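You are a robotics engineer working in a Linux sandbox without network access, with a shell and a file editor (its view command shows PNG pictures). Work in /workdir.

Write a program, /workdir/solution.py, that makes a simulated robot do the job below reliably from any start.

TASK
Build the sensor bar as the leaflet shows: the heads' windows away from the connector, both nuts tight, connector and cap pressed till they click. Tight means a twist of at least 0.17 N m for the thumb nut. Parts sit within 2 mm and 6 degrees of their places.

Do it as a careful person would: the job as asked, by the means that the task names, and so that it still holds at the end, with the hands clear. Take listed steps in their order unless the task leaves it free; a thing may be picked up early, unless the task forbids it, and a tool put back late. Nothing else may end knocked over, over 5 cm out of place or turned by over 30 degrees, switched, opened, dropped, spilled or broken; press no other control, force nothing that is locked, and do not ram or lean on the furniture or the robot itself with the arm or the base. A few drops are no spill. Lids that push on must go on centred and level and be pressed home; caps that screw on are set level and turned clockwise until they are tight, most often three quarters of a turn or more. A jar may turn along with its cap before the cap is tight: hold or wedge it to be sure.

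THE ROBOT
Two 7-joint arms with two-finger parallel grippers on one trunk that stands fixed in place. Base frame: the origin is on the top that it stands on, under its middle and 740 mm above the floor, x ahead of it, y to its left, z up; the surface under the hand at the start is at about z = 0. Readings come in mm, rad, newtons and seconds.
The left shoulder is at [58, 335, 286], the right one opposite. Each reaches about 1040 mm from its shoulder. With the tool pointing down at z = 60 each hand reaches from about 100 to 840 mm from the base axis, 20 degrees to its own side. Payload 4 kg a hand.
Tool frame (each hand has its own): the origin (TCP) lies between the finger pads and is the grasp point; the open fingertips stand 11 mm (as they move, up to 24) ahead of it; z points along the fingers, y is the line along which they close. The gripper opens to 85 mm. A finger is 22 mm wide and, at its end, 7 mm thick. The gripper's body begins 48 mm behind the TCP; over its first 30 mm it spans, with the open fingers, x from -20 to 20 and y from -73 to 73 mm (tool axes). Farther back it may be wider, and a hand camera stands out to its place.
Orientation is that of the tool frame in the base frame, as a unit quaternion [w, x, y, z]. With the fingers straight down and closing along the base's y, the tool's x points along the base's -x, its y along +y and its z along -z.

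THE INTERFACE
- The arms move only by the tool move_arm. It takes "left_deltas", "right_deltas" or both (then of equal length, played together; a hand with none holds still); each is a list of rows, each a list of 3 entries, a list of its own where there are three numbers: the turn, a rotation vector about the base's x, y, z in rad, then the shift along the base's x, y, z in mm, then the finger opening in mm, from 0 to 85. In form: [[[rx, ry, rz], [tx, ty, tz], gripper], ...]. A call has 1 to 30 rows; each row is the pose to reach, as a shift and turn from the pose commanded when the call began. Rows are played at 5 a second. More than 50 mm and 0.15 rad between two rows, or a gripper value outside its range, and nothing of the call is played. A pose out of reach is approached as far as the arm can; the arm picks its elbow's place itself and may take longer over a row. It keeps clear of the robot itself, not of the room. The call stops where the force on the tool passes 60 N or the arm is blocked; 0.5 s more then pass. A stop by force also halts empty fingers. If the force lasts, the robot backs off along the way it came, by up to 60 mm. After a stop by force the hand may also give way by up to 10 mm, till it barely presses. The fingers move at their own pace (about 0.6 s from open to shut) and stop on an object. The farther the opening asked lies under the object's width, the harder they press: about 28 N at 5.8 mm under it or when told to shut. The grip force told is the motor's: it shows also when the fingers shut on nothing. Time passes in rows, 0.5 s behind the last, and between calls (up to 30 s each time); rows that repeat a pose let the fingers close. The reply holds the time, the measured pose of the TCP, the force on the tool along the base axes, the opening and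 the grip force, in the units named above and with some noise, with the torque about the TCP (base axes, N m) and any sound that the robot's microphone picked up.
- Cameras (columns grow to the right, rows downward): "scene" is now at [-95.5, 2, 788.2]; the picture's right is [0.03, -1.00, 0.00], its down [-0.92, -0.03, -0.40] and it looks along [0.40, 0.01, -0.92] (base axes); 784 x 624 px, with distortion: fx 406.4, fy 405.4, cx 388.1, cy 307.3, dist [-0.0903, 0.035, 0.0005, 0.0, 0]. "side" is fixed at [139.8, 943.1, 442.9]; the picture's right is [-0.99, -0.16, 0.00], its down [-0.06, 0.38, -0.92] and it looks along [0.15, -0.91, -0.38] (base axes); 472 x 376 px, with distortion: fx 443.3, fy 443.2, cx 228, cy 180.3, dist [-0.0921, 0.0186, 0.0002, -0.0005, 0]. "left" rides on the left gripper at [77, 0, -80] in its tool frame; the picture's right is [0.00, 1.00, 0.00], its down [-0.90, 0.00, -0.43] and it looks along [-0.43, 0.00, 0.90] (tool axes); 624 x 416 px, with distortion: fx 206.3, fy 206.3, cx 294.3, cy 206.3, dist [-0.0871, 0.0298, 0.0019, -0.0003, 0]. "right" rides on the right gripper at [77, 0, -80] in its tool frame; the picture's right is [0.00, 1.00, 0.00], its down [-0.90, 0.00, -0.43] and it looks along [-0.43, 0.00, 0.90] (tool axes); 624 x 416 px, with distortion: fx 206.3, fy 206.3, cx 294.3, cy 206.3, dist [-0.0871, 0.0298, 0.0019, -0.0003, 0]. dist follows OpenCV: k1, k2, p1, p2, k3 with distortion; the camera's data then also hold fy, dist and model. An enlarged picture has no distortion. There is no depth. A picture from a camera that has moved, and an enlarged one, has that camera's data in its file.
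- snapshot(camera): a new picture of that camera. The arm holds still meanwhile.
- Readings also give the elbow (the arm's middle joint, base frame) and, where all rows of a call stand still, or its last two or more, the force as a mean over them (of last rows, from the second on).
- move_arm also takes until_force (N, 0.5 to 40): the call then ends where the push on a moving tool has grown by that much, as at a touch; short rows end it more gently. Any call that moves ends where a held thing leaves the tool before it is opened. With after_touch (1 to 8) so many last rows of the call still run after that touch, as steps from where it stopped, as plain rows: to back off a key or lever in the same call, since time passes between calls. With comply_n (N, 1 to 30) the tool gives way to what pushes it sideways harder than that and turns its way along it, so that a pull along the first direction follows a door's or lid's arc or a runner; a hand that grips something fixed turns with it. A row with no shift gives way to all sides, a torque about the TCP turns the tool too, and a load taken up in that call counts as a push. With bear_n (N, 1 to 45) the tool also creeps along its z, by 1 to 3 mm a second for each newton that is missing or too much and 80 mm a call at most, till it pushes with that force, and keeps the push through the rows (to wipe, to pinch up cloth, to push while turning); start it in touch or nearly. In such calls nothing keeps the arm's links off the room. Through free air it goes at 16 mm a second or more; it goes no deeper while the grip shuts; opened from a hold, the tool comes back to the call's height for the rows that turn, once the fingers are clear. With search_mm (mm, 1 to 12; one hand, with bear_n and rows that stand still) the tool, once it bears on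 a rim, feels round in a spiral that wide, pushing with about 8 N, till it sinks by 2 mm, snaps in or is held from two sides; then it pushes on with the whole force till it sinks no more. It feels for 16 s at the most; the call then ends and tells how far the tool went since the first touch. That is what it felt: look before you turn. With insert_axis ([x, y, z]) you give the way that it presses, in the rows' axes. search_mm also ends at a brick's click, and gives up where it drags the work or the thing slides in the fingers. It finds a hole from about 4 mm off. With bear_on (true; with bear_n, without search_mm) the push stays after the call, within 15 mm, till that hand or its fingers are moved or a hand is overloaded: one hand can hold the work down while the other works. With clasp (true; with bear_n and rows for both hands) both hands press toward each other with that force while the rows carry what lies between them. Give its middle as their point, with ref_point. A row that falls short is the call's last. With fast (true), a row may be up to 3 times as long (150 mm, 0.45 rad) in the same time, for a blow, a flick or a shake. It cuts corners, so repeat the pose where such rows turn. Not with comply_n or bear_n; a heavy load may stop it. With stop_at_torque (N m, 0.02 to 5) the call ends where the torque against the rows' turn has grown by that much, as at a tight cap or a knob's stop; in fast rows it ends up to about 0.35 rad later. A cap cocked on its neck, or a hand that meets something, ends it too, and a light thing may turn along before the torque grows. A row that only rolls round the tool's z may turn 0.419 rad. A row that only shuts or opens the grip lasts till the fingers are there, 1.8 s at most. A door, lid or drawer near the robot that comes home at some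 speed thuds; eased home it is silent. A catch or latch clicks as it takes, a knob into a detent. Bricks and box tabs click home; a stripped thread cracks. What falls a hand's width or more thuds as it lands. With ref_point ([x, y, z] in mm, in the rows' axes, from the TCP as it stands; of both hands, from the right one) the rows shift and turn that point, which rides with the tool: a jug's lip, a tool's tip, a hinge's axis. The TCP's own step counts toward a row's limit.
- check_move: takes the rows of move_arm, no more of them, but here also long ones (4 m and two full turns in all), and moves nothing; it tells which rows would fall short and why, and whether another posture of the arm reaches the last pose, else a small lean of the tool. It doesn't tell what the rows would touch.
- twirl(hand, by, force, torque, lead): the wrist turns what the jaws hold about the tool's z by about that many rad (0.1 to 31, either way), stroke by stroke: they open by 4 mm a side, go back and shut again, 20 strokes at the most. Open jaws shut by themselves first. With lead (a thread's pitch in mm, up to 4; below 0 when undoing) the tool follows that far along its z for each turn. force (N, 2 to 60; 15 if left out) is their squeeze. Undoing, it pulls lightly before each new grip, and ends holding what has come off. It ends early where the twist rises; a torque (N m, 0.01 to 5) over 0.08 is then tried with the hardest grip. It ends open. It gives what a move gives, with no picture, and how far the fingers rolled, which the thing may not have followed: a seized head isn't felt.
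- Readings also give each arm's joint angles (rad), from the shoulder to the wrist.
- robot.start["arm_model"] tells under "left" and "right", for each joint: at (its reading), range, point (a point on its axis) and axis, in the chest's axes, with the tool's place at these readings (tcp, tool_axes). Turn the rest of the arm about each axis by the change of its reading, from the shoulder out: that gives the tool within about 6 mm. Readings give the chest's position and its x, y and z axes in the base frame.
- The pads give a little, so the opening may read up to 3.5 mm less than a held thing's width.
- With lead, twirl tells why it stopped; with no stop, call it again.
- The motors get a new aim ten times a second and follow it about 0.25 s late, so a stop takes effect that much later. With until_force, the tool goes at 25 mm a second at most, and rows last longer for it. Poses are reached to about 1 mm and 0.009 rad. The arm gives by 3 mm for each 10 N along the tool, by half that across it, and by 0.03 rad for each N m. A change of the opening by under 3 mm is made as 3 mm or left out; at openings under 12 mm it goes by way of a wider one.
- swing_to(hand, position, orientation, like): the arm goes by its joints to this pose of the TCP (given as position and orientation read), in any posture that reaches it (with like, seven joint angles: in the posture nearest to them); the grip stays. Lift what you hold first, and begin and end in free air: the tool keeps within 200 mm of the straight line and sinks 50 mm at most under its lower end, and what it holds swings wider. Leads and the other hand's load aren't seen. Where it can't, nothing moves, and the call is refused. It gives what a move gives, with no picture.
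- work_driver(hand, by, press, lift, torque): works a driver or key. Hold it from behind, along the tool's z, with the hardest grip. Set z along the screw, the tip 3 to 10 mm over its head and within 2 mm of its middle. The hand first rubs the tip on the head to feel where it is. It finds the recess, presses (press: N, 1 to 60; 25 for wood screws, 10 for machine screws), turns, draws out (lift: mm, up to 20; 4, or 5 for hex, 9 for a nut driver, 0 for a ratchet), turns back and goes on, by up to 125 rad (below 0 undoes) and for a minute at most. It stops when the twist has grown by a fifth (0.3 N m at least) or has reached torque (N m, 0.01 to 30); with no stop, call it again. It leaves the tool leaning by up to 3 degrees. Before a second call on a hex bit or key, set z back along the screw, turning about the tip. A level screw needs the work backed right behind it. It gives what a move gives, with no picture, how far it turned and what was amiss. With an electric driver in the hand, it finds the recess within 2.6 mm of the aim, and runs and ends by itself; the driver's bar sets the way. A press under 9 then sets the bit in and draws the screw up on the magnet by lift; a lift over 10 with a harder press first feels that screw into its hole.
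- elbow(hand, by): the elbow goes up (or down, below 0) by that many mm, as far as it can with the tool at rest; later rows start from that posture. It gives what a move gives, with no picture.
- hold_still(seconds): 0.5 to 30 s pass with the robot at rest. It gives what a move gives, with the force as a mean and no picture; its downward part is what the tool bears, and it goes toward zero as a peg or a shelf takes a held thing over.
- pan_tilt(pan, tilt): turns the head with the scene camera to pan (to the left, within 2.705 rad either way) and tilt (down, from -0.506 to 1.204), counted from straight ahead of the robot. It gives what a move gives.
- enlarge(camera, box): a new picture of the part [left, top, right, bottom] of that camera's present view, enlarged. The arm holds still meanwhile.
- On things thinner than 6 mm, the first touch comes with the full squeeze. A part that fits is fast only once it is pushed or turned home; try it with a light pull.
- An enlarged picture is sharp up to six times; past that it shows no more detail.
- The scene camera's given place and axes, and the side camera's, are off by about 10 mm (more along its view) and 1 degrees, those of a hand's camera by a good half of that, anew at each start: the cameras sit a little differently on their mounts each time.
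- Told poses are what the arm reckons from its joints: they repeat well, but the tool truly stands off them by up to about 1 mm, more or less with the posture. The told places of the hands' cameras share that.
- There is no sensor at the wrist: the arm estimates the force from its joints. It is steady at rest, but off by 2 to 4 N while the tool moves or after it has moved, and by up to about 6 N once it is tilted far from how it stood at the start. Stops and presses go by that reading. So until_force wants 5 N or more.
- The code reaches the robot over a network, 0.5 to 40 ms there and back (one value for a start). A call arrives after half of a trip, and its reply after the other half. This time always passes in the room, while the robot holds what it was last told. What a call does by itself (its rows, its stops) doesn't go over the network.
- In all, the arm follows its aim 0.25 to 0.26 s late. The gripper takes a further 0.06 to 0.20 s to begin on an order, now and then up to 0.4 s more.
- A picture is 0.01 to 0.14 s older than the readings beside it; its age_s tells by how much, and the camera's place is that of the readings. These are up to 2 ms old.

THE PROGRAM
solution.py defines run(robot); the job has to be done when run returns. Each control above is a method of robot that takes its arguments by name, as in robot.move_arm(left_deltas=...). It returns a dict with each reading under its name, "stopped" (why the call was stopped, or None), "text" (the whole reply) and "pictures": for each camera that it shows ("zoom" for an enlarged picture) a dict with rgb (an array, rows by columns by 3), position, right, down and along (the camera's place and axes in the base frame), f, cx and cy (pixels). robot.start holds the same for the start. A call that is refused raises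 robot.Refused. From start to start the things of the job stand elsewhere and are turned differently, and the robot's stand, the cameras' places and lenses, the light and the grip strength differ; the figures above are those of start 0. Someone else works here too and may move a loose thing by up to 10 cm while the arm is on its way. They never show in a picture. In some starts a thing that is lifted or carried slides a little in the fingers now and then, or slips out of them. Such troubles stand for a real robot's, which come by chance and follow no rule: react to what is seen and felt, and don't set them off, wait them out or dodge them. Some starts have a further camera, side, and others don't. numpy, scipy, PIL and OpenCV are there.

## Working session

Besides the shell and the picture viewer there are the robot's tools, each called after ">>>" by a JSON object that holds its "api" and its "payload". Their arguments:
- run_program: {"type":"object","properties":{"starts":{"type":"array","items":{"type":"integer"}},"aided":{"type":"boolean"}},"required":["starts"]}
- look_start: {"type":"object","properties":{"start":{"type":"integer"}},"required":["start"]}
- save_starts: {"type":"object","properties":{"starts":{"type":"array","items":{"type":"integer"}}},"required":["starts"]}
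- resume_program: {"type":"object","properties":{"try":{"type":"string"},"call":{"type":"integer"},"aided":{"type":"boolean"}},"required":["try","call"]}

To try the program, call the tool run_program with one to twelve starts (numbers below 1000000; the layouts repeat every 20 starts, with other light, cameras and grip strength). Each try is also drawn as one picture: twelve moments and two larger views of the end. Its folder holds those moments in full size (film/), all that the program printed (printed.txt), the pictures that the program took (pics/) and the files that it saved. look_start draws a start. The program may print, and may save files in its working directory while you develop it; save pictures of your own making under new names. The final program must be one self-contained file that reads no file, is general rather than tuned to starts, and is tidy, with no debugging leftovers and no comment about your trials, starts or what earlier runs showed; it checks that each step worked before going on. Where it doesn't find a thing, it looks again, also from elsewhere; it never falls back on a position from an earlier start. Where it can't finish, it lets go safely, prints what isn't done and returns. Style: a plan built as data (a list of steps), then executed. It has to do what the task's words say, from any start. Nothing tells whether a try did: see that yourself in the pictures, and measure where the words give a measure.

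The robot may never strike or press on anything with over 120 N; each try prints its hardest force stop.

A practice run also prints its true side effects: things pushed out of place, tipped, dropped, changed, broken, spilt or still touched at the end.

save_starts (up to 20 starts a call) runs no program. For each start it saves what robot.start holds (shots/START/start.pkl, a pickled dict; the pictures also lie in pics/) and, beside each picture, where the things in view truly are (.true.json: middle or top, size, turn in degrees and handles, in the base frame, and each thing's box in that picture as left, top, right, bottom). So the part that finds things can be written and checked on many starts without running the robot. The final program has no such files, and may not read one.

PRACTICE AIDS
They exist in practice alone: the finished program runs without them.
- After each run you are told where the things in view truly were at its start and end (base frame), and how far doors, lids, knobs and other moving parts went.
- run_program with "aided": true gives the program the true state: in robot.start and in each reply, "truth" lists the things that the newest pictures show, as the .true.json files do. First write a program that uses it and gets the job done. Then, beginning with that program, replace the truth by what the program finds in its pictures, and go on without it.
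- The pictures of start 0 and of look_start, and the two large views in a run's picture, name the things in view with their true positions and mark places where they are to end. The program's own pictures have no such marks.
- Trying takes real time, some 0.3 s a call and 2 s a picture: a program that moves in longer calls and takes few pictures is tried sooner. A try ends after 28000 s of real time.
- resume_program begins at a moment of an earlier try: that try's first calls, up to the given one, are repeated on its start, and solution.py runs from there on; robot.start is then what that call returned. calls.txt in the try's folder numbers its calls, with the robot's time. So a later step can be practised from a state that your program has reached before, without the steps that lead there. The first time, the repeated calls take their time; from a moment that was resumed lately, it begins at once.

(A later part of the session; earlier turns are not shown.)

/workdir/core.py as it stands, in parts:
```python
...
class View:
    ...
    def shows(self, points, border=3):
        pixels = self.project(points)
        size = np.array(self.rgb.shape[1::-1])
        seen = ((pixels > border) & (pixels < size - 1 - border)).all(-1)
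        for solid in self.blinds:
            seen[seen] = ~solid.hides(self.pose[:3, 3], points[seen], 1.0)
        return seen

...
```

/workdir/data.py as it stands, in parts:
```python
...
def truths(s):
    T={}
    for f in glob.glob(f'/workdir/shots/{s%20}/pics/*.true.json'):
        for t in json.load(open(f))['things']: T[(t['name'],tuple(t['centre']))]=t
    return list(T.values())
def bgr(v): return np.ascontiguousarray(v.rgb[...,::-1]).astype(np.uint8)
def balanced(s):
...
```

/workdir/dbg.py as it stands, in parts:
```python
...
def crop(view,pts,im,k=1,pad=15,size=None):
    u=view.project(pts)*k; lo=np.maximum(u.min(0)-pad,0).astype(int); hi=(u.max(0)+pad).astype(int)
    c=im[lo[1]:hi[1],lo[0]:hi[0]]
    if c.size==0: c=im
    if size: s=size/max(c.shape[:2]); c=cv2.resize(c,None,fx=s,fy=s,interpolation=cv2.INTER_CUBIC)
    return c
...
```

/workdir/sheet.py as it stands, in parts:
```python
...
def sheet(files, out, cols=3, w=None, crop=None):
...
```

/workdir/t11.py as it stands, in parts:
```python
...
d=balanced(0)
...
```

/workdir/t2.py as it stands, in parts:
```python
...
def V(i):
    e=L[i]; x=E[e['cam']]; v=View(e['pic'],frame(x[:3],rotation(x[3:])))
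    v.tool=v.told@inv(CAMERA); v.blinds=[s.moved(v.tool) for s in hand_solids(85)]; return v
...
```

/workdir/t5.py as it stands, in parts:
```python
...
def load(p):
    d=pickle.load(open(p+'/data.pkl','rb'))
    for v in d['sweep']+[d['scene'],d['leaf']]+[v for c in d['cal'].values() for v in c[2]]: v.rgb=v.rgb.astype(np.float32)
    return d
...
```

```bash
cd /workdir; cat src/c_vision.py src/d_arm.py
```

```text
# ---------------------------------------------------------------- vision

class View:
    """An undistorted picture with its camera's pose, and bodies that block the sight."""

    def __init__(self, picture, mount_error, gains=1):
        axes = np.stack([picture[name] for name in ("right", "down", "along")], 1)
        self.told = frame(picture["position"], Rotation.from_matrix(axes).as_matrix())
        self.pose = self.told @ mount_error
        self.f, self.middle = picture["f"], np.array([picture["cx"], picture["cy"]])
        self.rgb = np.float32(picture["rgb"] * gains)
        self.blinds = []

    def project(self, points):
        local = (points - self.pose[:3, 3]) @ self.pose[:3, :3]
        return self.middle + self.f * local[..., :2] / np.maximum(local[..., 2:], 1)

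    def shows(self, points, border=3):
        pixels = self.project(points)
        size = np.array(self.rgb.shape[1::-1])
        seen = ((pixels > border) & (pixels < size - 1 - border)).all(-1)
        for solid in self.blinds:
            seen[seen] = ~solid.hides(self.pose[:3, 3], points[seen], 1.0)
        return seen

    def scale(self, points):
        """Pixels per mm at these points."""
        return self.f / np.maximum((points - self.pose[:3, 3]) @ self.pose[:3, 2], 1)

    def sample(self, pixels, blur=0):
        image = cv2.GaussianBlur(self.rgb, (0, 0), blur) if blur > 0.4 else self.rgb
        return cv2.remap(image, pixels.astype(np.float32), None, cv2.INTER_LINEAR,
                         borderMode=cv2.BORDER_REPLICATE)

    def flat(self, plane, half, grain):
        """The picture laid on a plane: its colours, and where they are valid."""
        a, b = np.meshgrid(*(np.arange(-int(h / grain), int(h / grain) + 1) * grain for h in half))
        points = carry(plane, np.stack([a, b, 0 * a], -1))
        coarse = points[1::3, 1::3]
        valid = np.uint8(self.shows(coarse.reshape(-1, 3), 5)).reshape(coarse.shape[:2])
        valid = cv2.resize(valid, a.shape[::-1], interpolation=cv2.INTER_NEAREST)
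        return self.sample(self.project(points), 0.4 * grain * self.scale(plane[:3, 3])), valid


def edges(shape, pose, eye, spacing):
    """Points on the lines that an eye sees of a shape, their tangents and shades.

    Seen from the eye, a line has its inside to the left of its tangent.
    """
    eye = carry(inv(pose), eye)
    lines = list(shape.marks)
    for solid in shape.solids:
        if solid.shade is not None:
            rays = solid.points - eye
            back = -unit(rays.mean(0))
            across = unit(np.cross(back, np.eye(3)[np.argmin(abs(back))]))
            flat = rays @ np.c_[across, np.cross(back, across)] / -(rays @ back)[:, None]
            lines.append((solid.points[ConvexHull(flat).vertices], solid.shade))
    found = []
    for line, shade in lines:
        sides = np.roll(line, -1, 0) - line
        ends = np.cumsum(norm(sides, axis=1))
        count = max(8, int(ends[-1] / spacing))
        along = (np.arange(count) + 0.5) * ends[-1] / count
        side = np.searchsorted(ends, along)
        tangents = unit(sides[side])
        points = line[side] + sides[side] - tangents * (ends[side] - along)[:, None]
        found.append(np.c_[points, tangents, np.tile(shade, (count, 1))])
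    found = np.concatenate(found)
    for solid in shape.solids:
        alike = solid.shade is not None and solid.shade.any() and (found[:, 6:] == solid.shade).all(1)
        ends = found[:, :3] + (found[:, :3] - eye) * np.reshape(alike, (-1, 1))
        found = found[~solid.hides(eye, ends, -0.15)]
    return carry(pose, found[:, :3]), found[:, 3:6] @ pose[:3, :3].T, found[:, 6:]


def spacing_for(shape, count):
    return 3 * np.ptp(shape.points, axis=0).max() / count


def measure(shape, pose, view, reach):
    """Looks for a shape's edges within `reach` of where the pose puts them.

    Gives the edge points, how a shift of each moves its edge, the edges' offsets
    (mm), how clear they are (0 to 1), and which of all points were in sight.
    """
    points, tangents, shades = edges(shape, pose, view.pose[:3, 3], spacing_for(shape, 220))
    seen = view.shows(points)
    points, tangents, shades = points[seen], tangents[seen], shades[seen]
    if len(points) == 0:
        return points, points, np.zeros(0), np.zeros(0), seen
    pixels, scale = view.project(points), view.scale(points)
    along = unit(view.project(points + 0.1 * tangents) - pixels)
    outward = np.c_[-along[:, 1], along[:, 0]]
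    pitch = np.maximum(reach * scale, 3) / 12
    steps = np.arange(-16, 17)
    comb = pixels[:, None] + outward[:, None] * (pitch[:, None] * steps)[..., None]
    profile = np.mean([view.sample(comb + along[:, None] * side) for side in (-1.5, 0, 1.5)], 0)
    width = max(1.0, 0.9 / np.median(pitch))
    fall = -2.5 * width * gaussian_filter1d(profile, width, axis=1, order=1, mode="nearest")
    contrast = np.where(shades.any(1)[:, None], (fall * shades[:, None]).sum(2), norm(fall, axis=2))
    left, mid, right = contrast[:, :-2], contrast[:, 1:-1], contrast[:, 2:]
    merit = np.where((mid >= left) & (mid > right), mid, 0) * np.exp(-(steps[1:-1] / 11) ** 2)
    best = np.arange(len(points)), merit.argmax(1)
    left, mid, right = left[best], mid[best], right[best]
    place = steps[1:-1][best[1]] + 0.5 * (right - left) / np.maximum(2 * mid - left - right, 1e-6)
    clear = np.where(merit[best] > 0, mid ** 2 / (mid ** 2 + 12 ** 2), 0)
    slant = ((pixels - view.middle) * outward).sum(1) / view.f
    pull = np.c_[outward, -slant] @ view.pose[:3, :3].T
    return points, pull, np.where(clear > 0, place * pitch / scale, 0), clear, seen


@dataclass
class Fit:
    pose: np.ndarray
    score: float            # the share of the visible edges that the pictures bear out
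    sight: float            # the share of the edges that was in sight


def fit(shape, guess, views, slack, reach=3.0, axes=np.eye(3)):
    """The pose near `guess` that lays a shape's edges on those in the pictures.

    slack: how unsure the guess is, in three shifts and three turns about `axes`.
    """
    basis = np.kron(np.eye(2), axes) * np.asarray(slack, float)
    state = np.zeros(6)
    grain = min(1 / view.scale(guess[:3, 3]) for view in views)
    least = max(0.4, 2 * grain)
    for span in np.geomspace(max(reach, least), least, 6):
        pose = nudge(guess, basis @ state)
        points, pull, offset, clear, seen = map(np.concatenate, zip(
            *(measure(shape, pose, view, span) for view in views)))
        if len(points) < 12:
            return Fit(guess, 0.0, 0.0)
        slope = np.c_[pull, np.cross(points - pose[:3, 3], pull)] @ basis
        trust = 30 * len(views) / len(points) / max(0.06, 0.3 * grain) ** 2
        step = np.zeros(6)
        for _ in range(5):
            miss = offset - slope @ step
            weight = trust * clear / (1 + (miss / (0.35 * span)) ** 2) ** 2
            step = np.linalg.solve(slope.T * weight @ slope + np.eye(6),
                                   slope.T * weight @ offset - state)
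        state += step
    score = np.mean(clear * (abs(offset - slope @ step) < max(0.35, grain)))
    return Fit(nudge(guess, basis @ state), float(score), float(seen.mean()))


def match(shape, poses, view, plane, half, grain, keep=1):
    """Slides a shape, in each of these poses, over a plane by up to `half` either way.

    Gives the best places as (score, pose).
    """
    eye = carry(inv(plane), view.pose[:3, 3])
    spacing = max(spacing_for(shape, 60), grain)

    def cast(points):
        rays = carry(inv(plane), points) - eye
        return (eye - rays * eye[2] / rays[:, 2:])[:, :2] / grain

    stencils = []
    for pose in poses:
        points, tangents, shades = edges(shape, pose, view.pose[:3, 3], spacing)
        along = (cast(points + 0.1 * tangents) - cast(points)) @ (1, 1j)
        inward = np.round(np.angle(along * 1j) / (15 * DEG)).astype(int) % 24
        stencils.append((np.round(cast(points)).astype(int), inward, shades))
    rim = max(abs(places).max() for places, _, _ in stencils) + 1
    steps = (np.array(half) / grain).astype(int)
    image, valid = view.flat(plane, (steps + rim + 0.5) * grain, grain)
    image = cv2.GaussianBlur(image, (0, 0), 0.8)
    rise = (cv2.Sobel(image, -1, 1, 0) + 1j * cv2.Sobel(image, -1, 0, 1)) * valid[..., None] / 3

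    @functools.cache
    def slopes(shade):
        if any(shade):
            slope = rise @ np.float32(shade)
            return slope / np.sqrt(abs(slope) ** 2 + 10 ** 2)
        return (rise ** 2).sum(2) / ((abs(rise) ** 2).sum(2) + 10 ** 2)

    @functools.cache
    def response(shade, inward):
        angle = inward * 15 * DEG * (1 if any(shade) else 2)
        return np.float32((slopes(shade) * np.exp(-1j * angle)).real)

    wide, high = 2 * steps + 1
    scores = np.zeros((len(poses), high, wide), np.float32)
    for score, (places, inward, shades) in zip(scores, stencils):
        for (a, b), way, shade in zip((places + rim).tolist(), inward.tolist(), shades.tolist()):
            score += response(tuple(shade), way)[b:b + high, a:a + wide]
        score /= len(places)
    best = scores.max(0)
    rows, columns = np.nonzero(best == maximum_filter(best, size=int(10 / grain) | 1))
    found = []
    for index in np.argsort(-best[rows, columns])[:keep]:
        b, a = rows[index], columns[index]
        slide = plane[:3, :2] @ ((a, b) - steps) * grain
        found.append((float(best[b, a]), frame(slide) @ poses[scores[:, b, a].argmax()]))
    return found


# ---------------------------------------------------------------- arms

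DOWN = turn(y=np.pi)
LOOK = 25.5 * DEG
CAMERA = frame((77, 0, -80), [[0, -np.cos(LOOK), -np.sin(LOOK)], [1, 0, 0],
                              [0, -np.sin(LOOK), np.cos(LOOK)]])
WRIST = 309.5           # from the wrist's bend to the TCP
FINGER = 11             # half a finger's width
OPEN = 85


def fingertip(opening):
    """How far the fingertips stand ahead of the TCP at this opening."""
    return 0.97 * np.sqrt(57.15 ** 2 - (opening / 2 - 4.9) ** 2) - 30.95


def hand_solids(opening):
    """Fingers, links and palm in the tool's frame."""
    tip, gap = fingertip(opening), opening / 2
    solids = [slab(76, 86, -150, -58)]
    for side in (-1, 1):
        finger = [(FINGER, gap, tip), (FINGER, gap + 7, tip), (FINGER, gap + 14, tip - 9),
                  (FINGER, gap + 14, tip - 40), (FINGER, gap, tip - 40)]
        links = [(14, gap, tip - 38), (14, gap + 32, tip - 41), (20, 73, -62), (20, 4, -75),
                 (20, gap, tip - 50)]
        solids += [Solid([(x * half, side * y, z) for half, y, z in corners for x in (-1, 1)])
                   for corners in (finger, links)]
    return solids


def hand_points(opening):
    """Points on the hand's skin in the tool's frame, and the room that each needs."""
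    tip, gap = fingertip(opening), opening / 2
    fingers = [(x, side * (gap + y), tip - back) for side in (-1, 1) for x in np.linspace(-11, 11, 5)
               for y, back in ((0, 0), (3.5, 0), (7, 0), (0, 9), (13, 9), (0, 22), (13, 22), (13, 36))]
    links = [(x, side * y, z) for side in (-1, 1) for x in (-15, 0, 15)
             for y, z in ((gap + 16, tip - 40), (gap + 31, tip - 43), (72, -60))]
    body = [circle(45, z, corners=10) for z in (-75, -120, -170, -220)]
    boxes = [oblong(34, 30, z, 86)[::2] for z in (-75, -112)] + [
        oblong(26, 40, z, -50)[::2] for z in (-72, -120)] + [oblong(30, 90, -155, 58)[::2]]
    rest = np.concatenate([links] + body + boxes)
    return np.r_[fingers, rest], np.r_[np.full(len(fingers), 0.6), np.full(len(rest), 5.0)]


class Arm:
    """One arm with its hand and camera."""

    def __init__(self, robot, side):
        self.robot, self.side = robot, side
        self.outward = 1 if side == "left" else -1
        model = robot.start["arm_model"][side]
        chest = frame(robot.start["chest position"], np.transpose(robot.start["chest axes"]))
        self.zero = np.array(model["at"])
        self.limits = np.array(model["range"]) + (0.1, -0.1)
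        self.limits[3] = 0.3, model["range"][3][1] - 0.05
        self.pivots = carry(chest, model["point"])
        self.hinges = unit(np.array(model["axis"]) @ chest[:3, :3].T)
        self.end = chest @ frame(model["tcp"], np.transpose(model["tool_axes"]))
        self.foot = self.pivots[0] * (1, 1, 0)
        self.mount_error = np.eye(4)
        self.bias = np.zeros(3)     # from the told TCP to where the camera's data put it
        self.order = OPEN           # the opening that was last asked for
        self.read(robot.start)
        self.aim = self.pose        # the pose that was last asked for

    # kinematics

    def chain(self, joints):
        """The joints' places and axes, and the tool's pose, at these angles."""
        axes, place = np.eye(3), np.zeros(3)
        pivots, hinges = np.empty((7, 3)), np.empty((7, 3))
        for i, angle in enumerate(joints - self.zero):
            pivots[i], hinges[i] = axes @ self.pivots[i] + place, axes @ self.hinges[i]
            axes = axes @ rotation(self.hinges[i] * angle)
            place = pivots[i] - axes @ self.pivots[i]
        return pivots, hinges, frame(place, axes) @ self.end

    def solve(self, pose, seed):
        """Joint angles near the seed, with its elbow roll, that reach a pose; or None."""
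        joints, free = np.array(seed, float), [0, 1, 3, 4, 5, 6]
        for _ in range(25):
            pivots, hinges, tool = self.chain(joints)
            miss = between(tool, pose) * (1, 1, 1, 300, 300, 300)
            if norm(miss) < 0.2:
                inside = (joints > self.limits[:, 0]) & (joints < self.limits[:, 1])
                return joints if inside.all() and abs(joints[5]) > 0.2 else None
            slope = np.c_[np.cross(hinges, tool[:3, 3] - pivots), 300 * hinges][free]
            step = np.linalg.solve(slope @ slope.T + 25 * np.eye(6), slope @ miss)
            joints[free] += step / max(1, 1.5 * abs(step[:5]).max())
            joints = (joints + np.pi) % (2 * np.pi) - np.pi
        return None

    def postures(self, pose):
        """Elbow-up joint angles that reach a pose."""
        reach = carry(pose, (0, 0, -WRIST)) - self.foot - (0, 0, 286)
        if not 238 < norm(reach) < 728:
            return
        bend = np.arccos((reach @ reach - 421 ** 2 - 314 ** 2) / (2 * 421 * 314))
        lean = np.arccos(reach[2] / norm(reach)) - np.arcsin(314 * np.sin(bend) / norm(reach))
        swing = -self.outward * np.arctan2(reach[1], reach[0])
        for roll in (0, -0.5, 0.5, -1, 1):
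            joints = self.solve(pose, [swing + roll / 2, lean, roll, bend, 0, 1, 0])
            if joints is not None:
                yield joints

    def links(self, joints):
        """Balls along the arm from the shoulder to the wrist, as x, y, z, radius."""
        pivots, _, tool = self.chain(joints)
        corners = [pivots[1], pivots[3], pivots[5], carry(tool, (0, 0, -200))]
        line = np.concatenate([np.linspace(a, b, n, endpoint=False)
                               for a, b, n in zip(corners, corners[1:], (8, 7, 3))])
        return np.c_[line, np.r_[75, 68, np.full(5, 58), 62, 65, np.full(6, 52), 58, 50, 48]], tool

    # motion

    def read(self, reply):
        w, x, y, z = reply[self.side + "_orientation"]
        self.pose = frame(self.bias + reply[self.side + "_position"],
                          Rotation.from_quat([x, y, z, w]).as_matrix())
        self.joints = np.array(reply[self.side + "_joint angles"])
        self.opening = reply[self.side + "_opening"]
        self.squeeze = reply[self.side + "_grasp_force"]
        self.force = np.array(reply[self.side + "_force"])
        self.stopped, self.text = reply["stopped"], reply["text"]

    def play(self, steps, **how):
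        """Plays steps from the aim; tells whether they ran to their end."""
        rows = [[list(step[3:]), list(step[:3]), float(self.order)] for step in steps]
        self.read(self.robot.move_arm(**{self.side + "_deltas": rows}, **how))
        last = steps[-1]
        if self.stopped and "row's line" in self.stopped and norm(last[:3]) > 0:
            last = last * (between(self.aim, self.pose)[:3] @ last[:3]) / (last[:3] @ last[:3])
        self.aim = nudge(self.aim, last)
        miss = between(self.aim, self.pose)
        if norm(miss[:3]) > 3 or norm(miss[3:]) > 0.03:
            self.aim = self.pose
        elif not how:
            self.aim = nudge(self.aim, 0.3 * miss)
        return not self.stopped

    def slide(self, pose, pace=30, **how):
        """Moves straight to a pose, `pace` mm a row; tells whether it got there."""
        step = between(self.aim, pose)
        count = int(np.clip(np.ceil(norm(step[:3]) / pace), 1, 28))
        count = max(count, int(np.ceil(norm(step[3:]) / 0.12)))
        steps = [step * (i + 1) / count for i in range(count)]
        return self.play(steps + [step], **how) and apart(self.pose, pose) < 4

    def go(self, pose, pace=30, **how):
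        if not self.slide(pose, pace, **how):
            raise Trouble(f"the {self.side} hand stopped short: {self.stopped}")

    def grip(self, opening):
        self.order = opening
        self.play([np.zeros(6)] * 2)

    def swing(self, joints):
        pose = self.chain(joints)[2]
        x, y, z, w = Rotation.from_matrix(pose[:3, :3]).as_quat()
        try:
            self.read(self.robot.swing_to(hand=self.side, position=list(pose[:3, 3]),
                                          orientation=[w, x, y, z], like=list(joints)))
        except self.robot.Refused as why:
            raise Trouble(f"the {self.side} arm can't swing there: {why}") from None
        self.aim = self.pose
        if self.stopped:
            raise Trouble(f"the {self.side} arm was stopped: {self.stopped}")

    # pictures

    def look(self, points=None, blinds=()):
        """An enlarged picture of these points, or of all that the camera sees."""
        box = box_around(self.robot.start["pictures"][self.side],
                         self.pose @ CAMERA @ self.mount_error, points)
        view = View(self.robot.enlarge(camera=self.side, box=box)["pictures"]["zoom"],
                    self.mount_error)
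        view.tool = view.told @ inv(CAMERA)
        change = 0.5 * (view.tool[:3, 3] - self.pose[:3, 3])
        self.bias = self.bias + change
        self.pose, self.aim = frame(change) @ self.pose, frame(change) @ self.aim
        view.blinds = [solid.moved(view.tool) for solid in hand_solids(self.opening) + list(blinds)]
        return view


def box_around(lens, camera, points):
    """The part of a camera's plain picture that shows these points."""
    size = np.array(lens["rgb"].shape[1::-1])
    if points is None:
        return [0, 0, int(size[0]), int(size[1])]
    local = carry(inv(camera), points)
    flat = np.clip(local[:, :2] / np.maximum(local[:, 2:], 1), -1.7, 1.7)
    square = np.minimum((flat ** 2).sum(1, keepdims=True), 3.5)
    k1, k2 = lens.get("dist", (0, 0))[:2]
    pixels = flat * (1 + k1 * square + k2 * square ** 2) * lens["f"] + (lens["cx"], lens["cy"])
    low = np.clip(pixels.min(0) - 4, 0, size - 40)
    high = np.clip(pixels.max(0) + 4, low + 10, size)
    grow = np.maximum(size / 7 - (high - low), 0) / 2
    return [int(edge) for edge in np.r_[np.maximum(low - grow, 0), np.minimum(high + grow, size)]]
```

```bash
cd /workdir; cat src/e_room.py src/f_bench.py src/g_kinds.py
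```

```text
# ---------------------------------------------------------------- room to move

def balls(start, end, radius):
    count = int(norm(np.subtract(end, start)) / 30) + 2
    return np.c_[np.linspace(start, end, count), np.full(count, radius)]


MAST = np.r_[balls((0, 0, 0), (0, 0, 140), 46), balls((10, 0, 130), (50, 0, 130), 32),
             balls((0, 0, 150), (-200, 0, 760), 40), balls((-110, 0, 810), (-110, 0, 830), 110)]
PARTITION = 740         # nothing of the robot goes farther ahead than this


class Room:
    """What one arm has to keep clear of: the bench, things on it, and the robot."""

    def __init__(self, arm, other, solids):
        self.arm, self.solids = arm, solids
        self.bounds = np.array([[s.points.min(0), s.points.max(0)] for s in solids]).reshape(-1, 2, 3)
        links, tool = other.links(other.joints)
        hand = balls(tool[:3, 3], carry(tool, (0, 0, -200)), 95)
        self.others = np.r_[MAST, balls(other.foot, other.foot + (0, 0, 240), 50), links, hand]
        self.column = balls(arm.foot, arm.foot + (0, 0, 240), 50)

    def gap(self, points, room):
        """How much the tightest of these points has to spare."""
        spare = np.minimum(points[:, 2], PARTITION - points[:, 0])
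        near = ((self.bounds[:, 0] < points.max(0) + 15) & (self.bounds[:, 1] > points.min(0) - 15))
        for index in np.nonzero(near.all(1))[0]:
            spare = np.minimum(spare, self.solids[index].distance(points))
        return (spare - room).min()

    def spare(self, joints, hand, air=0):
        """The room to spare in a posture; `air` is kept on top between hand and things."""
        links, tool = self.arm.links(joints)
        points = carry(tool, hand[0])
        dots = np.c_[points[::2], np.zeros(len(points[::2]))]

        def apart_from(mine, theirs):
            return (norm(mine[:, None, :3] - theirs[:, :3], axis=2) - mine[:, 3:] - theirs[:, 3]).min()

        robot = min(apart_from(np.r_[links[2:], dots], self.others),
                    apart_from(np.r_[links[13:], dots], np.r_[self.column, links[:4]]))
        return min(robot - 8, self.gap(points, hand[1] + air), self.gap(links[:, :3], links[:, 3] + 15))

    def route(self, start, goal, hand):
        """Postures that lead from start to goal with room to spare all the way; or None."""
        floor = min(0, self.spare(start, hand, 12) - 1, self.spare(goal, hand, 12) - 1)
        detours = sorted(itertools.product((0, -0.15, -0.3, -0.5, -0.8), (0, -0.25, 0.25, -0.5, 0.5, -0.9)),
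                         key=norm)
        for lean, bend in detours:
            aside = np.array([0, lean, 0, bend, 0, -lean - bend, 0])
            stops = [start + (goal - start) * share + aside for share in (0.15, 0.85)]
            stops = [np.clip(stop, *self.arm.limits.T) for stop in stops] if aside.any() else []
            stops = [start] + stops + [goal]
            if all(self.spare(joints, hand, 12) > floor for a, b in zip(stops, stops[1:])
                   for joints in np.linspace(a, b, int(norm(b - a) / 0.07) + 2)[1:]):
                return [hop for a, b in zip(stops, stops[1:]) for hop in self.hops(a, b)]
        return None

    def hops(self, start, goal):
        """Splits a way in joint space into hops that each run nearly straight."""
        middle = (start + goal) / 2
        a, m, b = (self.arm.chain(joints)[2][:3, 3] for joints in (start, middle, goal))
        if norm(m - (a + b) / 2) < 90 and m[2] > min(a[2], b[2]) - 25:
            return [goal]
        return self.hops(start, middle) + self.hops(middle, goal)


def rest_posture(arm):
    """Folded out to its own side, where it hides nothing and is in no one's way."""
    return np.array([-1.95, 0.3, 0, 1.75, 0, np.pi - 2.05, 0.4 * arm.outward])


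# ---------------------------------------------------------------- the bench

class Bench:
    """The robot at its bench, with what it knows of the things there."""

    def __init__(self, robot):
        self.robot = robot
        self.arms = [Arm(robot, "left"), Arm(robot, "right")]
        self.walls = [slab(300, 2000, 0, 270, x=720)]
        self.parked = set()

    def other(self, arm):
        return self.arms[1 - self.arms.index(arm)]

    def solids(self):
        return self.walls

    def room(self, arm):
        return Room(arm, self.other(arm), self.solids())

    def follow(self, arm, goals):
        """Takes the arm to the first of these postures that it has a free way to."""
        room, hand = self.room(arm), hand_points(arm.opening)
        for goal in goals:
            route = room.spare(goal, hand) > 0 and room.route(arm.joints, goal, hand)
            if route:
                for joints in route:
                    arm.swing(joints)
                return
        raise Trouble(f"the {arm.side} arm finds no free way")

    def park(self, arm):
        if arm not in self.parked:
            self.follow(arm, [rest_posture(arm)])
            self.parked.add(arm)

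    def travel(self, arm, poses):
        """Takes the tool to whichever of these poses is the easiest to reach."""
        self.park(self.other(arm))
        goals = [joints for pose in poses for joints in arm.postures(pose)]
        goals.sort(key=lambda joints: norm((joints - arm.joints) * (1, 1, 1, 1, 1, 1, 0.3)) + abs(joints[2]))
        self.parked.discard(arm)
        self.follow(arm, goals)


def above(point, yaw, lean=0):
    """The tool over a point, its camera toward yaw + 180 degrees and tipped down by lean."""
    return frame(point) @ turn(z=yaw) @ DOWN @ turn(y=lean)


def hand_eye(views, sightings, marks, guess):
    """A camera's mount error, and the pose of the level thing that it saw.

    sightings: for each view, the thing's pose as seen by the camera at its told place.
    """
    def unpack(state):
        return nudge(np.eye(4), state[:6]), nudge(guess, np.r_[state[6:8], 0, 0, 0, state[8]])

    def misses(state):
        mount, pose = unpack(state)
        found = []
        for view, seen in zip(views, sightings):
            a, b = (carry(inv(camera) @ thing, marks) for camera, thing in
                    ((view.told @ mount, pose), (view.pose, seen)))
            found.append(a[:, :2] - b[:, :2] * a[:, 2:] / b[:, 2:])
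        return np.r_[np.ravel(found), state[:6] * (0.02, 0.02, 0.02, 10, 10, 10)]

    best = least_squares(misses, np.zeros(9), loss="soft_l1", f_scale=0.4)
    return *unpack(best.x), np.sqrt(np.mean(best.fun[:-6] ** 2))


def scene_view(robot, pan):
    robot.pan_tilt(pan=pan, tilt=1.16)
    lens = robot.snapshot(camera="scene")["pictures"]["scene"]
    box = box_around(lens, View(lens, np.eye(4)).told, slab(550, 1100, 0, 270, x=425).points)
    return View(robot.enlarge(camera="scene", box=box)["pictures"]["zoom"], np.eye(4))


def spot_jig(view):
    middle = shift(330, 0, 15)
    poses = [shift(330) @ turn(z=yaw * DEG) @ shift(-15) for yaw in range(-180, 180, 5)]
    fits = [fit(JIG, pose, [view], (9, 9, 9, 0.02, 0.02, 0.05), reach=8)
            for _, pose in match(JIG, poses, view, middle, (200, 550), 4, keep=3)]
    return max(fits, key=lambda found: found.score)


def spot_leaflet(view, jig):
    fits = [fit(LEAFLET, shift(x, jig[1, 3] + y) @ turn(z=-90 * DEG), [view],
                (60, 60, 5, 0.01, 0.01, 0.2), reach=60)
            for x in (470, 540) for y in range(-300, 301, 50)]
    return max(fits, key=lambda found: found.score)


CALIBRATION = [(15, 150, 0, 0), (-25, 170, 90, 0), (95, 130, 0, 0), (15, 170, 0, 25),
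               (-65, 130, 0, 0), (55, 170, -90, 0)]


def solve_mount(views, jig):
    marks = oblong(256, 56, 17, 15)[::2]
    poses = [jig @ shift(15, 0, z) @ turn(z=yaw * DEG) @ shift(-15)
             for yaw in (-3, -1.5, 0, 1.5, 3) for z in range(-20, 21, 5)]
    rough = [match(JIG, poses, view, jig @ shift(15, 0, 15), (44, 44), 2)[0][1] for view in views]
    for reach in (5, 2):
        fits = [fit(JIG, pose, [view], (5, 5, 5, 0.03, 0.03, 0.03), reach) for pose, view in zip(rough, views)]
        good = [(view, found.pose) for view, found in zip(views, fits) if found.score > 0.6]
        mount, jig, rms = hand_eye(*zip(*good), marks, jig)
        rough = [jig] * len(views)
        for view in views:
            view.pose = view.told @ mount
    print(np.round([f.score for f in fits], 2), end='')
    return mount, jig, rms


def calibrate(bench, arm, jig):
    views = []
    for along, height, yaw, lean in CALIBRATION:
        try:
            bench.travel(arm, [above(carry(jig, (along, 0, height)), heading(jig) + (yaw + 90) * DEG, lean * DEG)])
        except Trouble as e:
            print(e)
            continue
        views.append(arm.look(carry(jig, slab(330, 130, 0, 20, x=15).points)))
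    arm.mount_error, pose, rms = solve_mount(views, jig)
    return pose, rms, views


# ---------------------------------------------------------------- kinds of things

@dataclass
class Kind:
    """What a thing looks like, and how it may lie."""
    shape: Shape
    rests: list             # poses on a level surface, each with the turn that repeats it
    levels: tuple = (0, 15)     # the heights that it may lie at, the usual one first
    hue: float = None

    def __post_init__(self):
        self.size = np.ptp(self.shape.points, axis=0).max()
        self.middle = (self.shape.points.min(0) + self.shape.points.max(0)) / 2

    def lying(self, rest):
        """A resting pose with the middle over the origin and the lowest point on it."""
        x, y, _ = carry(rest, self.middle)
        return shift(-x, -y, -carry(rest, self.shape.points)[:, 2].min()) @ rest

    def poses(self, rest, grain):
        step = min(15, 4 * grain / self.size / DEG)
        return [turn(z=yaw * DEG) @ self.lying(rest[0]) for yaw in np.arange(0, max(rest[1], 1), step)]


UPRIGHT, UPSIDE_DOWN, ON_SIDE = np.eye(4), turn(x=np.pi), turn(x=np.pi / 2)
ROUND = [(UPRIGHT, 0), (ON_SIDE, 360), (UPSIDE_DOWN, 0)]
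KINDS = {
    "baffle": Kind(BAFFLE, [(UPRIGHT, 180)]),
    "board": Kind(BOARD, [(UPRIGHT, 360)], (12, 0)),
    "cover": Kind(COVER, [(UPRIGHT, 180)], (12, 0)),
    "tray": Kind(TRAY, [(UPRIGHT, 360)], (0,)),
    "head": Kind(HEAD, [(UPRIGHT, 360)], (19, 0)),
    "red lens": Kind(lens_shape(RED), ROUND, hue=0),
    "green lens": Kind(lens_shape(GREEN), ROUND, hue=143),
    "yellow lens": Kind(lens_shape(YELLOW), ROUND, hue=53),
    "purple lens": Kind(lens_shape(PURPLE), ROUND, hue=261),
    "nut": Kind(NUT, ROUND, hue=39),
    "cap": Kind(CAP, ROUND, hue=25),
    "connector": Kind(CONNECTOR, ROUND),
}
LYING = (3, 3, 0.5, 0.003, 0.003, 0.1)


def has_hue(colours, hue):
    hsv = cv2.cvtColor(colours / 255, cv2.COLOR_RGB2HSV)
    return (hsv[..., 1] > 0.3) & (abs((hsv[..., 0] - hue + 180) % 360 - 180) < 8)


def coloured(kind, pose, view):
    """Whether the picture has the thing's own colour inside its outline."""
    points = edges(kind.shape, pose, view.pose[:3, 3], 2)[0]
    points = 0.7 * points + 0.3 * carry(pose, kind.middle)
    points = points[view.shows(points)]
    return len(points) > 0 and has_hue(view.sample(view.project(points)[None]), kind.hue).mean() > 0.5


def spot(kind, view, place, half, level, keep, rests=None):
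    """Rough poses of a kind of thing at this level, within `half` of a place, with scores."""
    if kind.hue is not None and has_hue(view.rgb[::2, ::2], kind.hue).sum() < 10:
        return []
    grain = 3.0 if kind.size > 100 else 1.5
    floor = shift(place[0], place[1], level)
    plane = floor @ shift(z=kind.middle[2])
    found = []
    for rest in rests or kind.rests:
        poses = [floor @ pose for pose in kind.poses(rest, grain)]
        found += match(kind.shape, poses, view, plane, half, grain, keep)
    return [(score, pose) for score, pose in found
            if score > 0.3 and (kind.hue is None or coloured(kind, pose, view))]


def confirm(kind, rough, views, count):
    """The best few fits among rough poses, each for a thing of its own."""
    fits = []
    for score, pose in sorted(rough, key=lambda item: -item[0])[:4 * count + 3]:
        seeing = [view for view in views if view.shows(carry(pose, kind.shape.points)).mean() > 0.3]
        if seeing:
            found = fit(kind.shape, pose, seeing, LYING, 5 if kind.size > 100 else 2.5)
            found.score = (score + 2 * found.score * min(1, found.sight * len(seeing))) / 3
            fits.append(found)
    best = []
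    for found in sorted(fits, key=lambda found: -found.score):
        if all(norm(carry(found.pose, kind.middle) - carry(other.pose, kind.middle)) > 12 for other in best):
            best.append(found)
    return best
```

```bash
cd /workdir; cat dbg.py data.py t9.py t10.py t3.py t2.py solution.py
```

```text
from core import *
import pickle,json,glob,time
from sheet import sheet
np.set_printoptions(precision=2,suppress=True,linewidth=170)
def draw(view,shape,pose,im=None,col=(0,255,255),k=1,n=220):
    if im is None: im=cv2.resize(np.ascontiguousarray(view.rgb[...,::-1]).astype(np.uint8),None,fx=k,fy=k,interpolation=cv2.INTER_CUBIC)
    p,t,s=edges(shape,pose,view.pose[:3,3],spacing_for(shape,n)); p=p[view.shows(p)]
    for u in view.project(p): cv2.circle(im,tuple(np.round(((u+.5)*k-.5)*8).astype(int)),5,col,-1,cv2.LINE_AA,3)
    return im
def crop(view,pts,im,k=1,pad=15,size=None):
    u=view.project(pts)*k; lo=np.maximum(u.min(0)-pad,0).astype(int); hi=(u.max(0)+pad).astype(int)
    c=im[lo[1]:hi[1],lo[0]:hi[0]]
    if c.size==0: c=im
    if size: s=size/max(c.shape[:2]); c=cv2.resize(c,None,fx=s,fy=s,interpolation=cv2.INTER_CUBIC)
    return c
def pp(P): return '%s yaw %.1f tilt %.1f'%(P[:3,3],heading(P)/DEG,np.arccos(np.clip(P[2,2],-1,1))/DEG)
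from t5 import *
RUNS={s:glob.glob(f'/workdir/runs/01[01]_start{s+40}')[0] for s in range(20)}
def truths(s):
    T={}
    for f in glob.glob(f'/workdir/shots/{s%20}/pics/*.true.json'):
        for t in json.load(open(f))['things']: T[(t['name'],tuple(t['centre']))]=t
    return list(T.values())
def bgr(v): return np.ascontiguousarray(v.rgb[...,::-1]).astype(np.uint8)
def balanced(s):
    d=load(RUNS[s])
    for side in ('left','right'):
        g=MAT/np.median([np.median(v.rgb.reshape(-1,3),0) for v in d['cal'][side][2]],0)
        for v in d['sweep']:
            if v.side==side: v.rgb=np.float32(v.rgb*g)
    vs=[v for v in d['sweep'] if v.cell[0]>300]
    l=d['leaflet']; f=fit(LEAFLET,shift(*l[:2,3])@turn(z=heading(l)),vs,(20,20,1,.005,.005,.1),reach=40); d['leaflet']=f.pose; d['lscore']=f.score
    for v in d['sweep']: v.blinds+=LEAFLET.moved(f.pose).solids
    return d
NAMES={'board':'circuit board','cover':'cover plate','baffle':'light baffle','head':'sensor head','connector':'round connector','nut':'thumb nut','cap':'connector cap'}
def true_of(s,k):
    T=truths(s)
    if k=='tray':
        hs=[t for t in T if t['name']=='sensor head']; c=np.mean([t['centre'] for t in hs],0); return [carry(shift(*c)@turn(z=hs[0]['yaw']*DEG),(0,60,-14))]
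    return [np.array(t['centre'],float) for t in T if t['name']==NAMES.get(k,k)]
from data import *
cv2.setNumThreads(1)
out={}
for s in map(int,sys.argv[2:]):
    d=balanced(s); tt={}; V=d['sweep']
    def mask(shape,pose):
        for v in V: v.blinds+=shape.moved(pose).solids
    mask(JIG,d['cal']['left'][1])
    for k,kind in KINDS.items():
        t=time.time(); T=true_of(s,k); n=len(T)
        rough=[r for v in V for r in spot(kind,v,v.cell,(190,280),kind.levels[0],n+1,[kind.rests[1]] if k=='connector' else None)]
        F=confirm(kind,rough,V,n)
        for f in F:
            c=carry(f.pose,kind.middle); e=[norm((c-x)[:2]) for x in T]
            out.setdefault(k,[]).append((s,0,int(np.argmin(e)),min(e),f.score,f.pose))
        for f in F[:n]:
            mask(kind.shape,f.pose)
            if k in('board','cover'): mask(RACK,f.pose@shift(kind.middle[0]))
        tt[k]=round(time.time()-t,1)
    print(s,round(d['lscore'],2),tt if s<2 else '',flush=True,end=' ')
pickle.dump(out,open(sys.argv[1],'wb'))
from data import *
O={}
for f in ('/tmp/o1.pkl','/tmp/o2.pkl'):
    for k,v in pickle.load(open(f,'rb')).items(): O.setdefault(k,[]).extend(v)
for k,L in O.items():
        tb=[];fb=[];mg=[]; sc=lambda r:r[4]
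        for s in range(20):
            n={'head':4,'nut':2}.get(k,1)
            t=min(max([sc(r) for r in L if r[0]==s and r[2]==j and r[3]<5]+[0]) for j in range(n)); f=max([sc(r) for r in L if r[0]==s and r[3]>12]+[0])
            tb.append(t);fb.append(f);mg.append(t-f)
        print('%-12s'%k,'true',np.percentile(tb,[0,10,50]),'false',np.percentile(fb,[50,90,100]),'margin',np.percentile(mg,[0,10,50]),'worst',np.argsort(mg)[:3],'err',np.percentile([r[3] for r in L if r[3]<12],[50,100]),'notup',[r[0] for r in L if r[3]<12 and r[5][2,2]<.9][:8])
from t2 import *
from geo import Cam,grid
def tune(make,p0,sets,slack,rng=1.5,sig=.2,rounds=2):
    p=dict(p0)
    def cost(p):
        sh=make(**p); tot=[]
        for g,vs in sets:
            f=fit(sh,g,vs,slack,reach=1.5)
            for v in vs:
                _,_,o,c,_=measure(sh,f.pose,v,.6); tot.append(np.mean(c*np.exp(-(o/sig)**2)))
        return np.mean(tot)
    for r in range(rounds):
        for k in p:
            xs=p[k]+np.linspace(-rng,rng,11)/(1+2*r); cs=[cost({**p,k:x}) for x in xs]; p[k]=round(float(xs[np.argmax(cs)]),2)
        print(p,max(cs))
    return p
if __name__=='__main__':
    def plate(l,w,h,c,pl,pw): return Shape([slab(l,w,0,h,ANY,x=15,corner=c),slab(222,44,15,19,None,x=15,corner=3)],[(circle(1.95, 18, 15 + x, y), DARK) for x in (-128, 128) for y in (-28, 28)]+[(oblong(pl,pw,h,15),DARK)])
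    tune(plate,dict(l=276,w=78,h=15,c=3,pl=225,pw=47),[(P(315.4,66.3,0,-90),[V(i)]) for i in (0,1,2,4,8,11,14)],(3,3,1,.02,.02,.05))
from dbg import *
L=pickle.load(open('runs/005_start0/log.pkl','rb')); E=pickle.load(open('E5.pkl','rb'))
def V(i):
    e=L[i]; x=E[e['cam']]; v=View(e['pic'],frame(x[:3],rotation(x[3:])))
    v.tool=v.told@inv(CAMERA); v.blinds=[s.moved(v.tool) for s in hand_solids(85)]; return v
def P(x,y,z,yaw): return shift(x,y,z)@turn(z=yaw*DEG)
if __name__=='__main__':
  ims=[]
  S=(3,3,.5,.01,.01,.05)
  for name,shape,g,ids in [('jig',JIG,P(315,65,0,-90),[0,4,9,11,14]),
    ('board',BOARD,P(286,346,12,-65)@shift(-15),[39,41,44]),('cover',COVER,P(212,317,12,-65),[47,50]),('baffle',BAFFLE,P(516,384,0,-63),[53,54]),
    ('head',HEAD,P(195,-126,19,-103),[15,16]),('nut',NUT,P(423,-73,0,0),[17,20]),('lens',lens_shape(PURPLE),P(437,-4,0,0),[18,21]),('cap',CAP,P(367,-49,0,0),[19,22]),
    ('conn',CONNECTOR,P(110,-402,9.5,4)@turn(y=np.pi/2)@shift(z=-14),[23])]:
    for i in ids:
        v=V(i); t=time.time(); f=fit(shape,g,[v],S); print(name,i,pp(f.pose),'%.2f'%f.score,f.count,'%.2fs'%(time.time()-t))
        ims.append(draw(v,shape,f.pose))
    f=fit(shape,g,[V(i) for i in ids],(3,3,3,.03,.03,.05)); print('   all',pp(f.pose),'%.2f'%f.score)
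  sheet(ims[:12],'v/a.png',3); sheet(ims[12:],'v/b.png',3)
import sys; sys.path.insert(0,'/workdir')
from dbg import *
def pack(v): v.rgb=v.rgb.astype(np.uint8); return v
def run(robot):
    t=time.time()
    b=Bench(robot); out={}
    for a in b.arms: b.park(a)
    v=scene_view(robot,0); j=spot_jig(v); l=spot_leaflet(v,j.pose); out['scene']=v
    print('jig',pp(j.pose),'%.2f'%j.score,'leaflet',pp(l.pose),'%.2f'%l.score,'%.0fs'%(time.time()-t))
    lens=robot.snapshot(camera='scene')['pictures']['scene']
    out['leaf']=View(robot.enlarge(camera='scene',box=box_around(lens,View(lens,np.eye(4)).told,carry(l.pose,slab(130,60,0,60,x=135,y=15).points)))['pictures']['zoom'],np.eye(4))
    b.walls=[s.moved(shift(l.pose[0,3]-10,l.pose[1,3])@turn(z=heading(l.pose))) for s in LEAFLET.solids]+[s.moved(j.pose) for s in JIG.solids]
    jig=shift(*j.pose[:2,3])@turn(z=heading(j.pose)); out['sweep']=[]; out['cal']={}
    for a in b.arms:
        jig,rms,vs=calibrate(b,a,jig); out['cal'][a.side]=(a.mount_error,jig,[pack(v) for v in vs])
        print(a.side,a.mount_error[:3,3],rotvec(a.mount_error)/DEG,pp(jig),'%.2f'%rms,'%.0fs'%(time.time()-t))
        c=carry(jig,(15,0,0))[1]
        cells=[(x,c+y) for k,y in enumerate((150,450) if a.side=='left' else (-150,-450)) for x in (200,460)[::(1,-1)[k%2]]]
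        for x,y in cells:
            try: b.travel(a,[above((x,y,350),yaw*DEG) for yaw in (0,180)])
            except Trouble as e: print(x,y,e); continue
            v=a.look(slab(340,400,0,1,x=x,y=y).points); v.cell=(x,y); v.side=a.side; out['sweep'].append(pack(v))
    out['truth']=robot.start['truth']; out['leaflet']=l.pose; pack(out['scene']); pack(out['leaf'])
    pickle.dump(out,open('data.pkl','wb')); print('%.0fs'%(time.time()-t))
```

```bash
cd /workdir; cat t5.py | head -30; cat sheet.py; cat t11.py t12.py; ls shots/0 shots/0/pics; python3 -c "
import json;d=json.load(open('shots/0/pics/000_scene.true.json'))
for t in d['things']: print(t)"
```

```text
from dbg import *
import sys
def load(p):
    d=pickle.load(open(p+'/data.pkl','rb'))
    for v in d['sweep']+[d['scene'],d['leaf']]+[v for c in d['cal'].values() for v in c[2]]: v.rgb=v.rgb.astype(np.float32)
    return d
if __name__=='__main__':
  ims=[]
  for p,side in (('runs/009_start20','left'),('runs/009_start27','right')):
    d=load(p); m,jig,vs=d['cal'][side]
    for view in vs:
        poses = [jig @ shift(15) @ turn(z=a * DEG) @ shift(-15) for a in (-4, -2, 0, 2, 4)]
        (sc, rough), = match(JIG, poses, view, jig @ shift(15, 0, 15), (44, 44), 2)
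        f = fit(JIG, rough, [view], (5, 5, 5, 0.03, 0.03, 0.03), reach=6)
        print(pp(rough),'%.2f'%sc,pp(f.pose),'%.2f'%f.score); ims.append(draw(view,JIG,f.pose))
  sheet(ims,'v/a.png',3)
import sys, cv2, numpy as np
def sheet(files, out, cols=3, w=None, crop=None):
    ims=[cv2.imread(f) if isinstance(f,str) else f for f in files]
    if crop: ims=[i[crop[1]:crop[3],crop[0]:crop[2]] for i in ims]
    if w: ims=[cv2.resize(i,(w,int(i.shape[0]*w/i.shape[1])),interpolation=cv2.INTER_AREA if w<i.shape[1] else cv2.INTER_CUBIC) for i in ims]
    H=max(i.shape[0] for i in ims); W=max(i.shape[1] for i in ims)
    rows=(len(ims)+cols-1)//cols
    S=np.zeros((rows*H,cols*W,3),np.uint8)
    for k,i in enumerate(ims):
        i=i.copy()
        if isinstance(files[k],str): cv2.putText(i,'/'.join(files[k].split('/')[-3:]),(3,12),0,0.4,(0,255,255),1)
        S[k//cols*H:k//cols*H+i.shape[0],k%cols*W:k%cols*W+i.shape[1]]=i
    cv2.imwrite(out,S)
if __name__=='__main__':
    sheet(sys.argv[4:],sys.argv[1],int(sys.argv[2]),int(sys.argv[3]) or None)
from data import *
import cProfile,pstats
cv2.setNumThreads(1)
d=balanced(0)
def go():
    for k,kind in KINDS.items():
        for v in d['sweep'][:2]: spot(kind,v,v.cell,(190,280),kind.levels[0])
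cProfile.run('go()','/tmp/p'); pstats.Stats('/tmp/p').sort_stats('cumtime').print_stats(22)
from data import *
from t3 import tune,P,V
D={s:balanced(s) for s in (0,1,5,10,15)}
def near(d,c): return min(d['sweep'],key=lambda v:norm(np.array(v.cell)-c[:2]))
S=[]
for s,d in D.items():
    hs=[t for t in truths(s) if t['name']=='sensor head']; c=true_of(s,'tray')[0]; g=P(c[0],c[1],0,hs[0]['yaw'])
    for v in d['sweep']:
        if v.shows(carry(g,[(50,45,15)]))[0]: S.append((g,[v]))
ims=[]
for g,(v,) in S[:4]:
    f=fit(TRAY,g,[v],LYING); im=np.clip(v.flat(f.pose@shift(z=15),(120,95),.4)[0],0,255).astype(np.uint8); ims.append(im[::-1,:,::-1].copy())
    gr=im.mean(2)[260:440,330:500]; y,x=np.nonzero(gr<gr.min()+.5*(np.median(gr)-gr.min())); print((x.mean()+330)*.4-120,(y.mean()+260)*.4-94.8,np.sqrt(len(x)/np.pi)*.4)
def lens(r,R,h,c): return Shape([lathed([(0,R),(h,R)],PURPLE),lathed([(h,r),(16-c,r),(16,r-c)],PURPLE)])
tune(lens,dict(r=6.5,R=8,h=8,c=1),[(P(438,-2,0,0),[V(i)]) for i in (18,21)],(3,3,.5,.01,.01,.01),rng=.8)
sheet(ims,'v/a.png',2)
shots/0:
pics
start.pkl

shots/0/pics:
000_left.json
000_left.png
000_left.true.json
000_right.json
000_right.png
000_right.true.json
000_scene.json
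000_scene.png
000_scene.true.json
000_side.json
000_side.png
000_side.true.json
{'name': 'circuit board', 'centre': [286.0, 346.0, 17.0], 'size': [214.0, 40.0, 10.0], 'yaw': -65.0, 'tilt': 0, 'foot_top_z': [12.0, 22.0], 'box': [179, 249, 279, 300]}
{'name': 'light baffle', 'centre': [516.0, 384.0, 12.0], 'size': [184.0, 40.0, 24.0], 'yaw': -63.0, 'tilt': 0, 'foot_top_z': [0.0, 24.0], 'box': [189, 165, 271, 211]}
{'name': 'cover plate', 'centre': [212.0, 317.0, 16.0], 'size': [184.0, 40.0, 8.0], 'yaw': -65.0, 'tilt': 0, 'foot_top_z': [12.0, 20.0], 'box': [191, 281, 282, 331]}
{'name': 'sensor head', 'centre': [195.0, -126.0, 24.0], 'size': [21.0, 13.0, 10.0], 'yaw': -103.0, 'tilt': 0, 'foot_top_z': [19.0, 29.0], 'box': [447, 311, 459, 320]}
{'name': 'red lens', 'centre': [459.0, -377.0, 8.0], 'size': [16.0, 16.0, 16.0], 'yaw': -130.0, 'tilt': 0, 'foot_top_z': [0.0, 16.0], 'box': [550, 209, 559, 219]}
{'name': 'sensor head', 'centre': [184.0, -174.0, 24.0], 'size': [21.0, 13.0, 10.0], 'yaw': -103.0, 'tilt': 0, 'foot_top_z': [19.0, 29.0], 'box': [471, 317, 483, 326]}
{'name': 'green lens', 'centre': [176.0, -27.0, 8.0], 'size': [16.0, 16.0, 16.0], 'yaw': 98.0, 'tilt': 0, 'foot_top_z': [0.0, 16.0], 'box': [399, 322, 407, 332]}
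{'name': 'sensor head', 'centre': [172.0, -223.0, 24.0], 'size': [21.0, 13.0, 10.0], 'yaw': -103.0, 'tilt': 0, 'foot_top_z': [19.0, 29.0], 'box': [496, 323, 508, 332]}
{'name': 'yellow lens', 'centre': [466.0, -155.0, 8.0], 'size': [16.0, 16.0, 16.0], 'yaw': 59.0, 'tilt': 0, 'foot_top_z': [0.0, 16.0], 'box': [455, 204, 463, 213]}
{'name': 'sensor head', 'centre': [161.0, -272.0, 24.0], 'size': [21.0, 13.0, 10.0], 'yaw': -103.0, 'tilt': 0, 'foot_top_z': [19.0, 29.0], 'box': [521, 329, 533, 338]}
{'name': 'purple lens', 'centre': [437.0, -4.0, 8.0], 'size': [16.0, 16.0, 16.0], 'yaw': -10.0, 'tilt': 0, 'foot_top_z': [0.0, 16.0], 'box': [390, 213, 398, 223]}
{'name': 'thumb nut', 'centre': [209.0, 19.0, 7.0], 'size': [24.0, 24.0, 14.0], 'yaw': -9.0, 'tilt': 0, 'foot_top_z': [0.0, 14.0], 'box': [375, 305, 386, 317]}
{'name': 'thumb nut', 'centre': [423.0, -73.0, 7.0], 'size': [24.0, 24.0, 14.0], 'yaw': 135.0, 'tilt': 0, 'foot_top_z': [0.0, 14.0], 'box': [418, 217, 430, 229]}
{'name': 'round connector', 'centre': [110.0, -402.0, 10.0], 'size': [19.0, 19.0, 28.0], 'yaw': 4.0, 'tilt': 90, 'foot_top_z': [0.0, 19.0]}
{'name': 'connector cap', 'centre': [367.0, -49.0, 7.0], 'size': [17.0, 17.0, 14.0], 'yaw': 179.0, 'tilt': 0, 'foot_top_z': [0.0, 14.0], 'box': [410, 241, 418, 248]}
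{'name': 'leaflet', 'centre': [611.0, -48.0, 133.0], 'size': [420.0, 193.0, 265.0], 'yaw': -94.0, 'tilt': 0, 'foot_top_z': [0.0, 265.0], 'box': [313, 40, 531, 199]}
```

```bash
cd /workdir; export OMP_NUM_THREADS=1 OPENBLAS_NUM_THREADS=1; cat > t13.py <<'E'
from data import *
ims=[]
for s in range(12):
    d=balanced(s); t=[t for t in truths(s) if t['name']=='round connector'][0]; c=np.array(t['centre'],float)
    vs=[v for v in d['sweep'] if v.shows(c[None])[0]]
    print(s,t['centre'],t['yaw'],t['tilt'],t['foot_top_z'],len(vs))
    if not vs: continue
    v=min(vs,key=lambda v:norm(np.array(v.cell)-c[:2]))
    ims.append(crop(v,c+30*np.array([[1,1,0],[-1,-1,0]]),bgr(v),pad=0,size=240))
sheet(ims,'v/a.png',6)
from t2 import V
v=V(23); cv2.imwrite('v/b.png',bgr(v))
E
python3 t13.py
```

```text
0 [110.0, -402.0, 10.0] 4.0 90 [0.0, 19.0] 1
1 [415.0, -1.0, 10.0] -125.0 90 [0.0, 19.0] 2
2 [152.0, 109.0, 10.0] 20.0 90 [0.0, 19.0] 2
3 [383.0, 67.0, 10.0] -33.0 90 [0.0, 19.0] 2
4 [462.0, 179.0, 10.0] -147.0 90 [0.0, 19.0] 2
5 [468.0, -287.0, 10.0] 115.0 90 [0.0, 19.0] 2
6 [393.0, -36.0, 10.0] -55.0 90 [0.0, 19.0] 2
7 [523.0, -533.0, 10.0] -70.0 90 [0.0, 19.0] 2
8 [188.0, -147.0, 10.0] 167.0 90 [0.0, 19.0] 2
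9 [491.0, -177.0, 10.0] 153.0 90 [0.0, 19.0] 2
10 [365.0, -73.0, 10.0] -94.0 90 [0.0, 19.0] 3
11 [392.0, 161.0, 10.0] -6.0 90 [0.0, 19.0] 2
```

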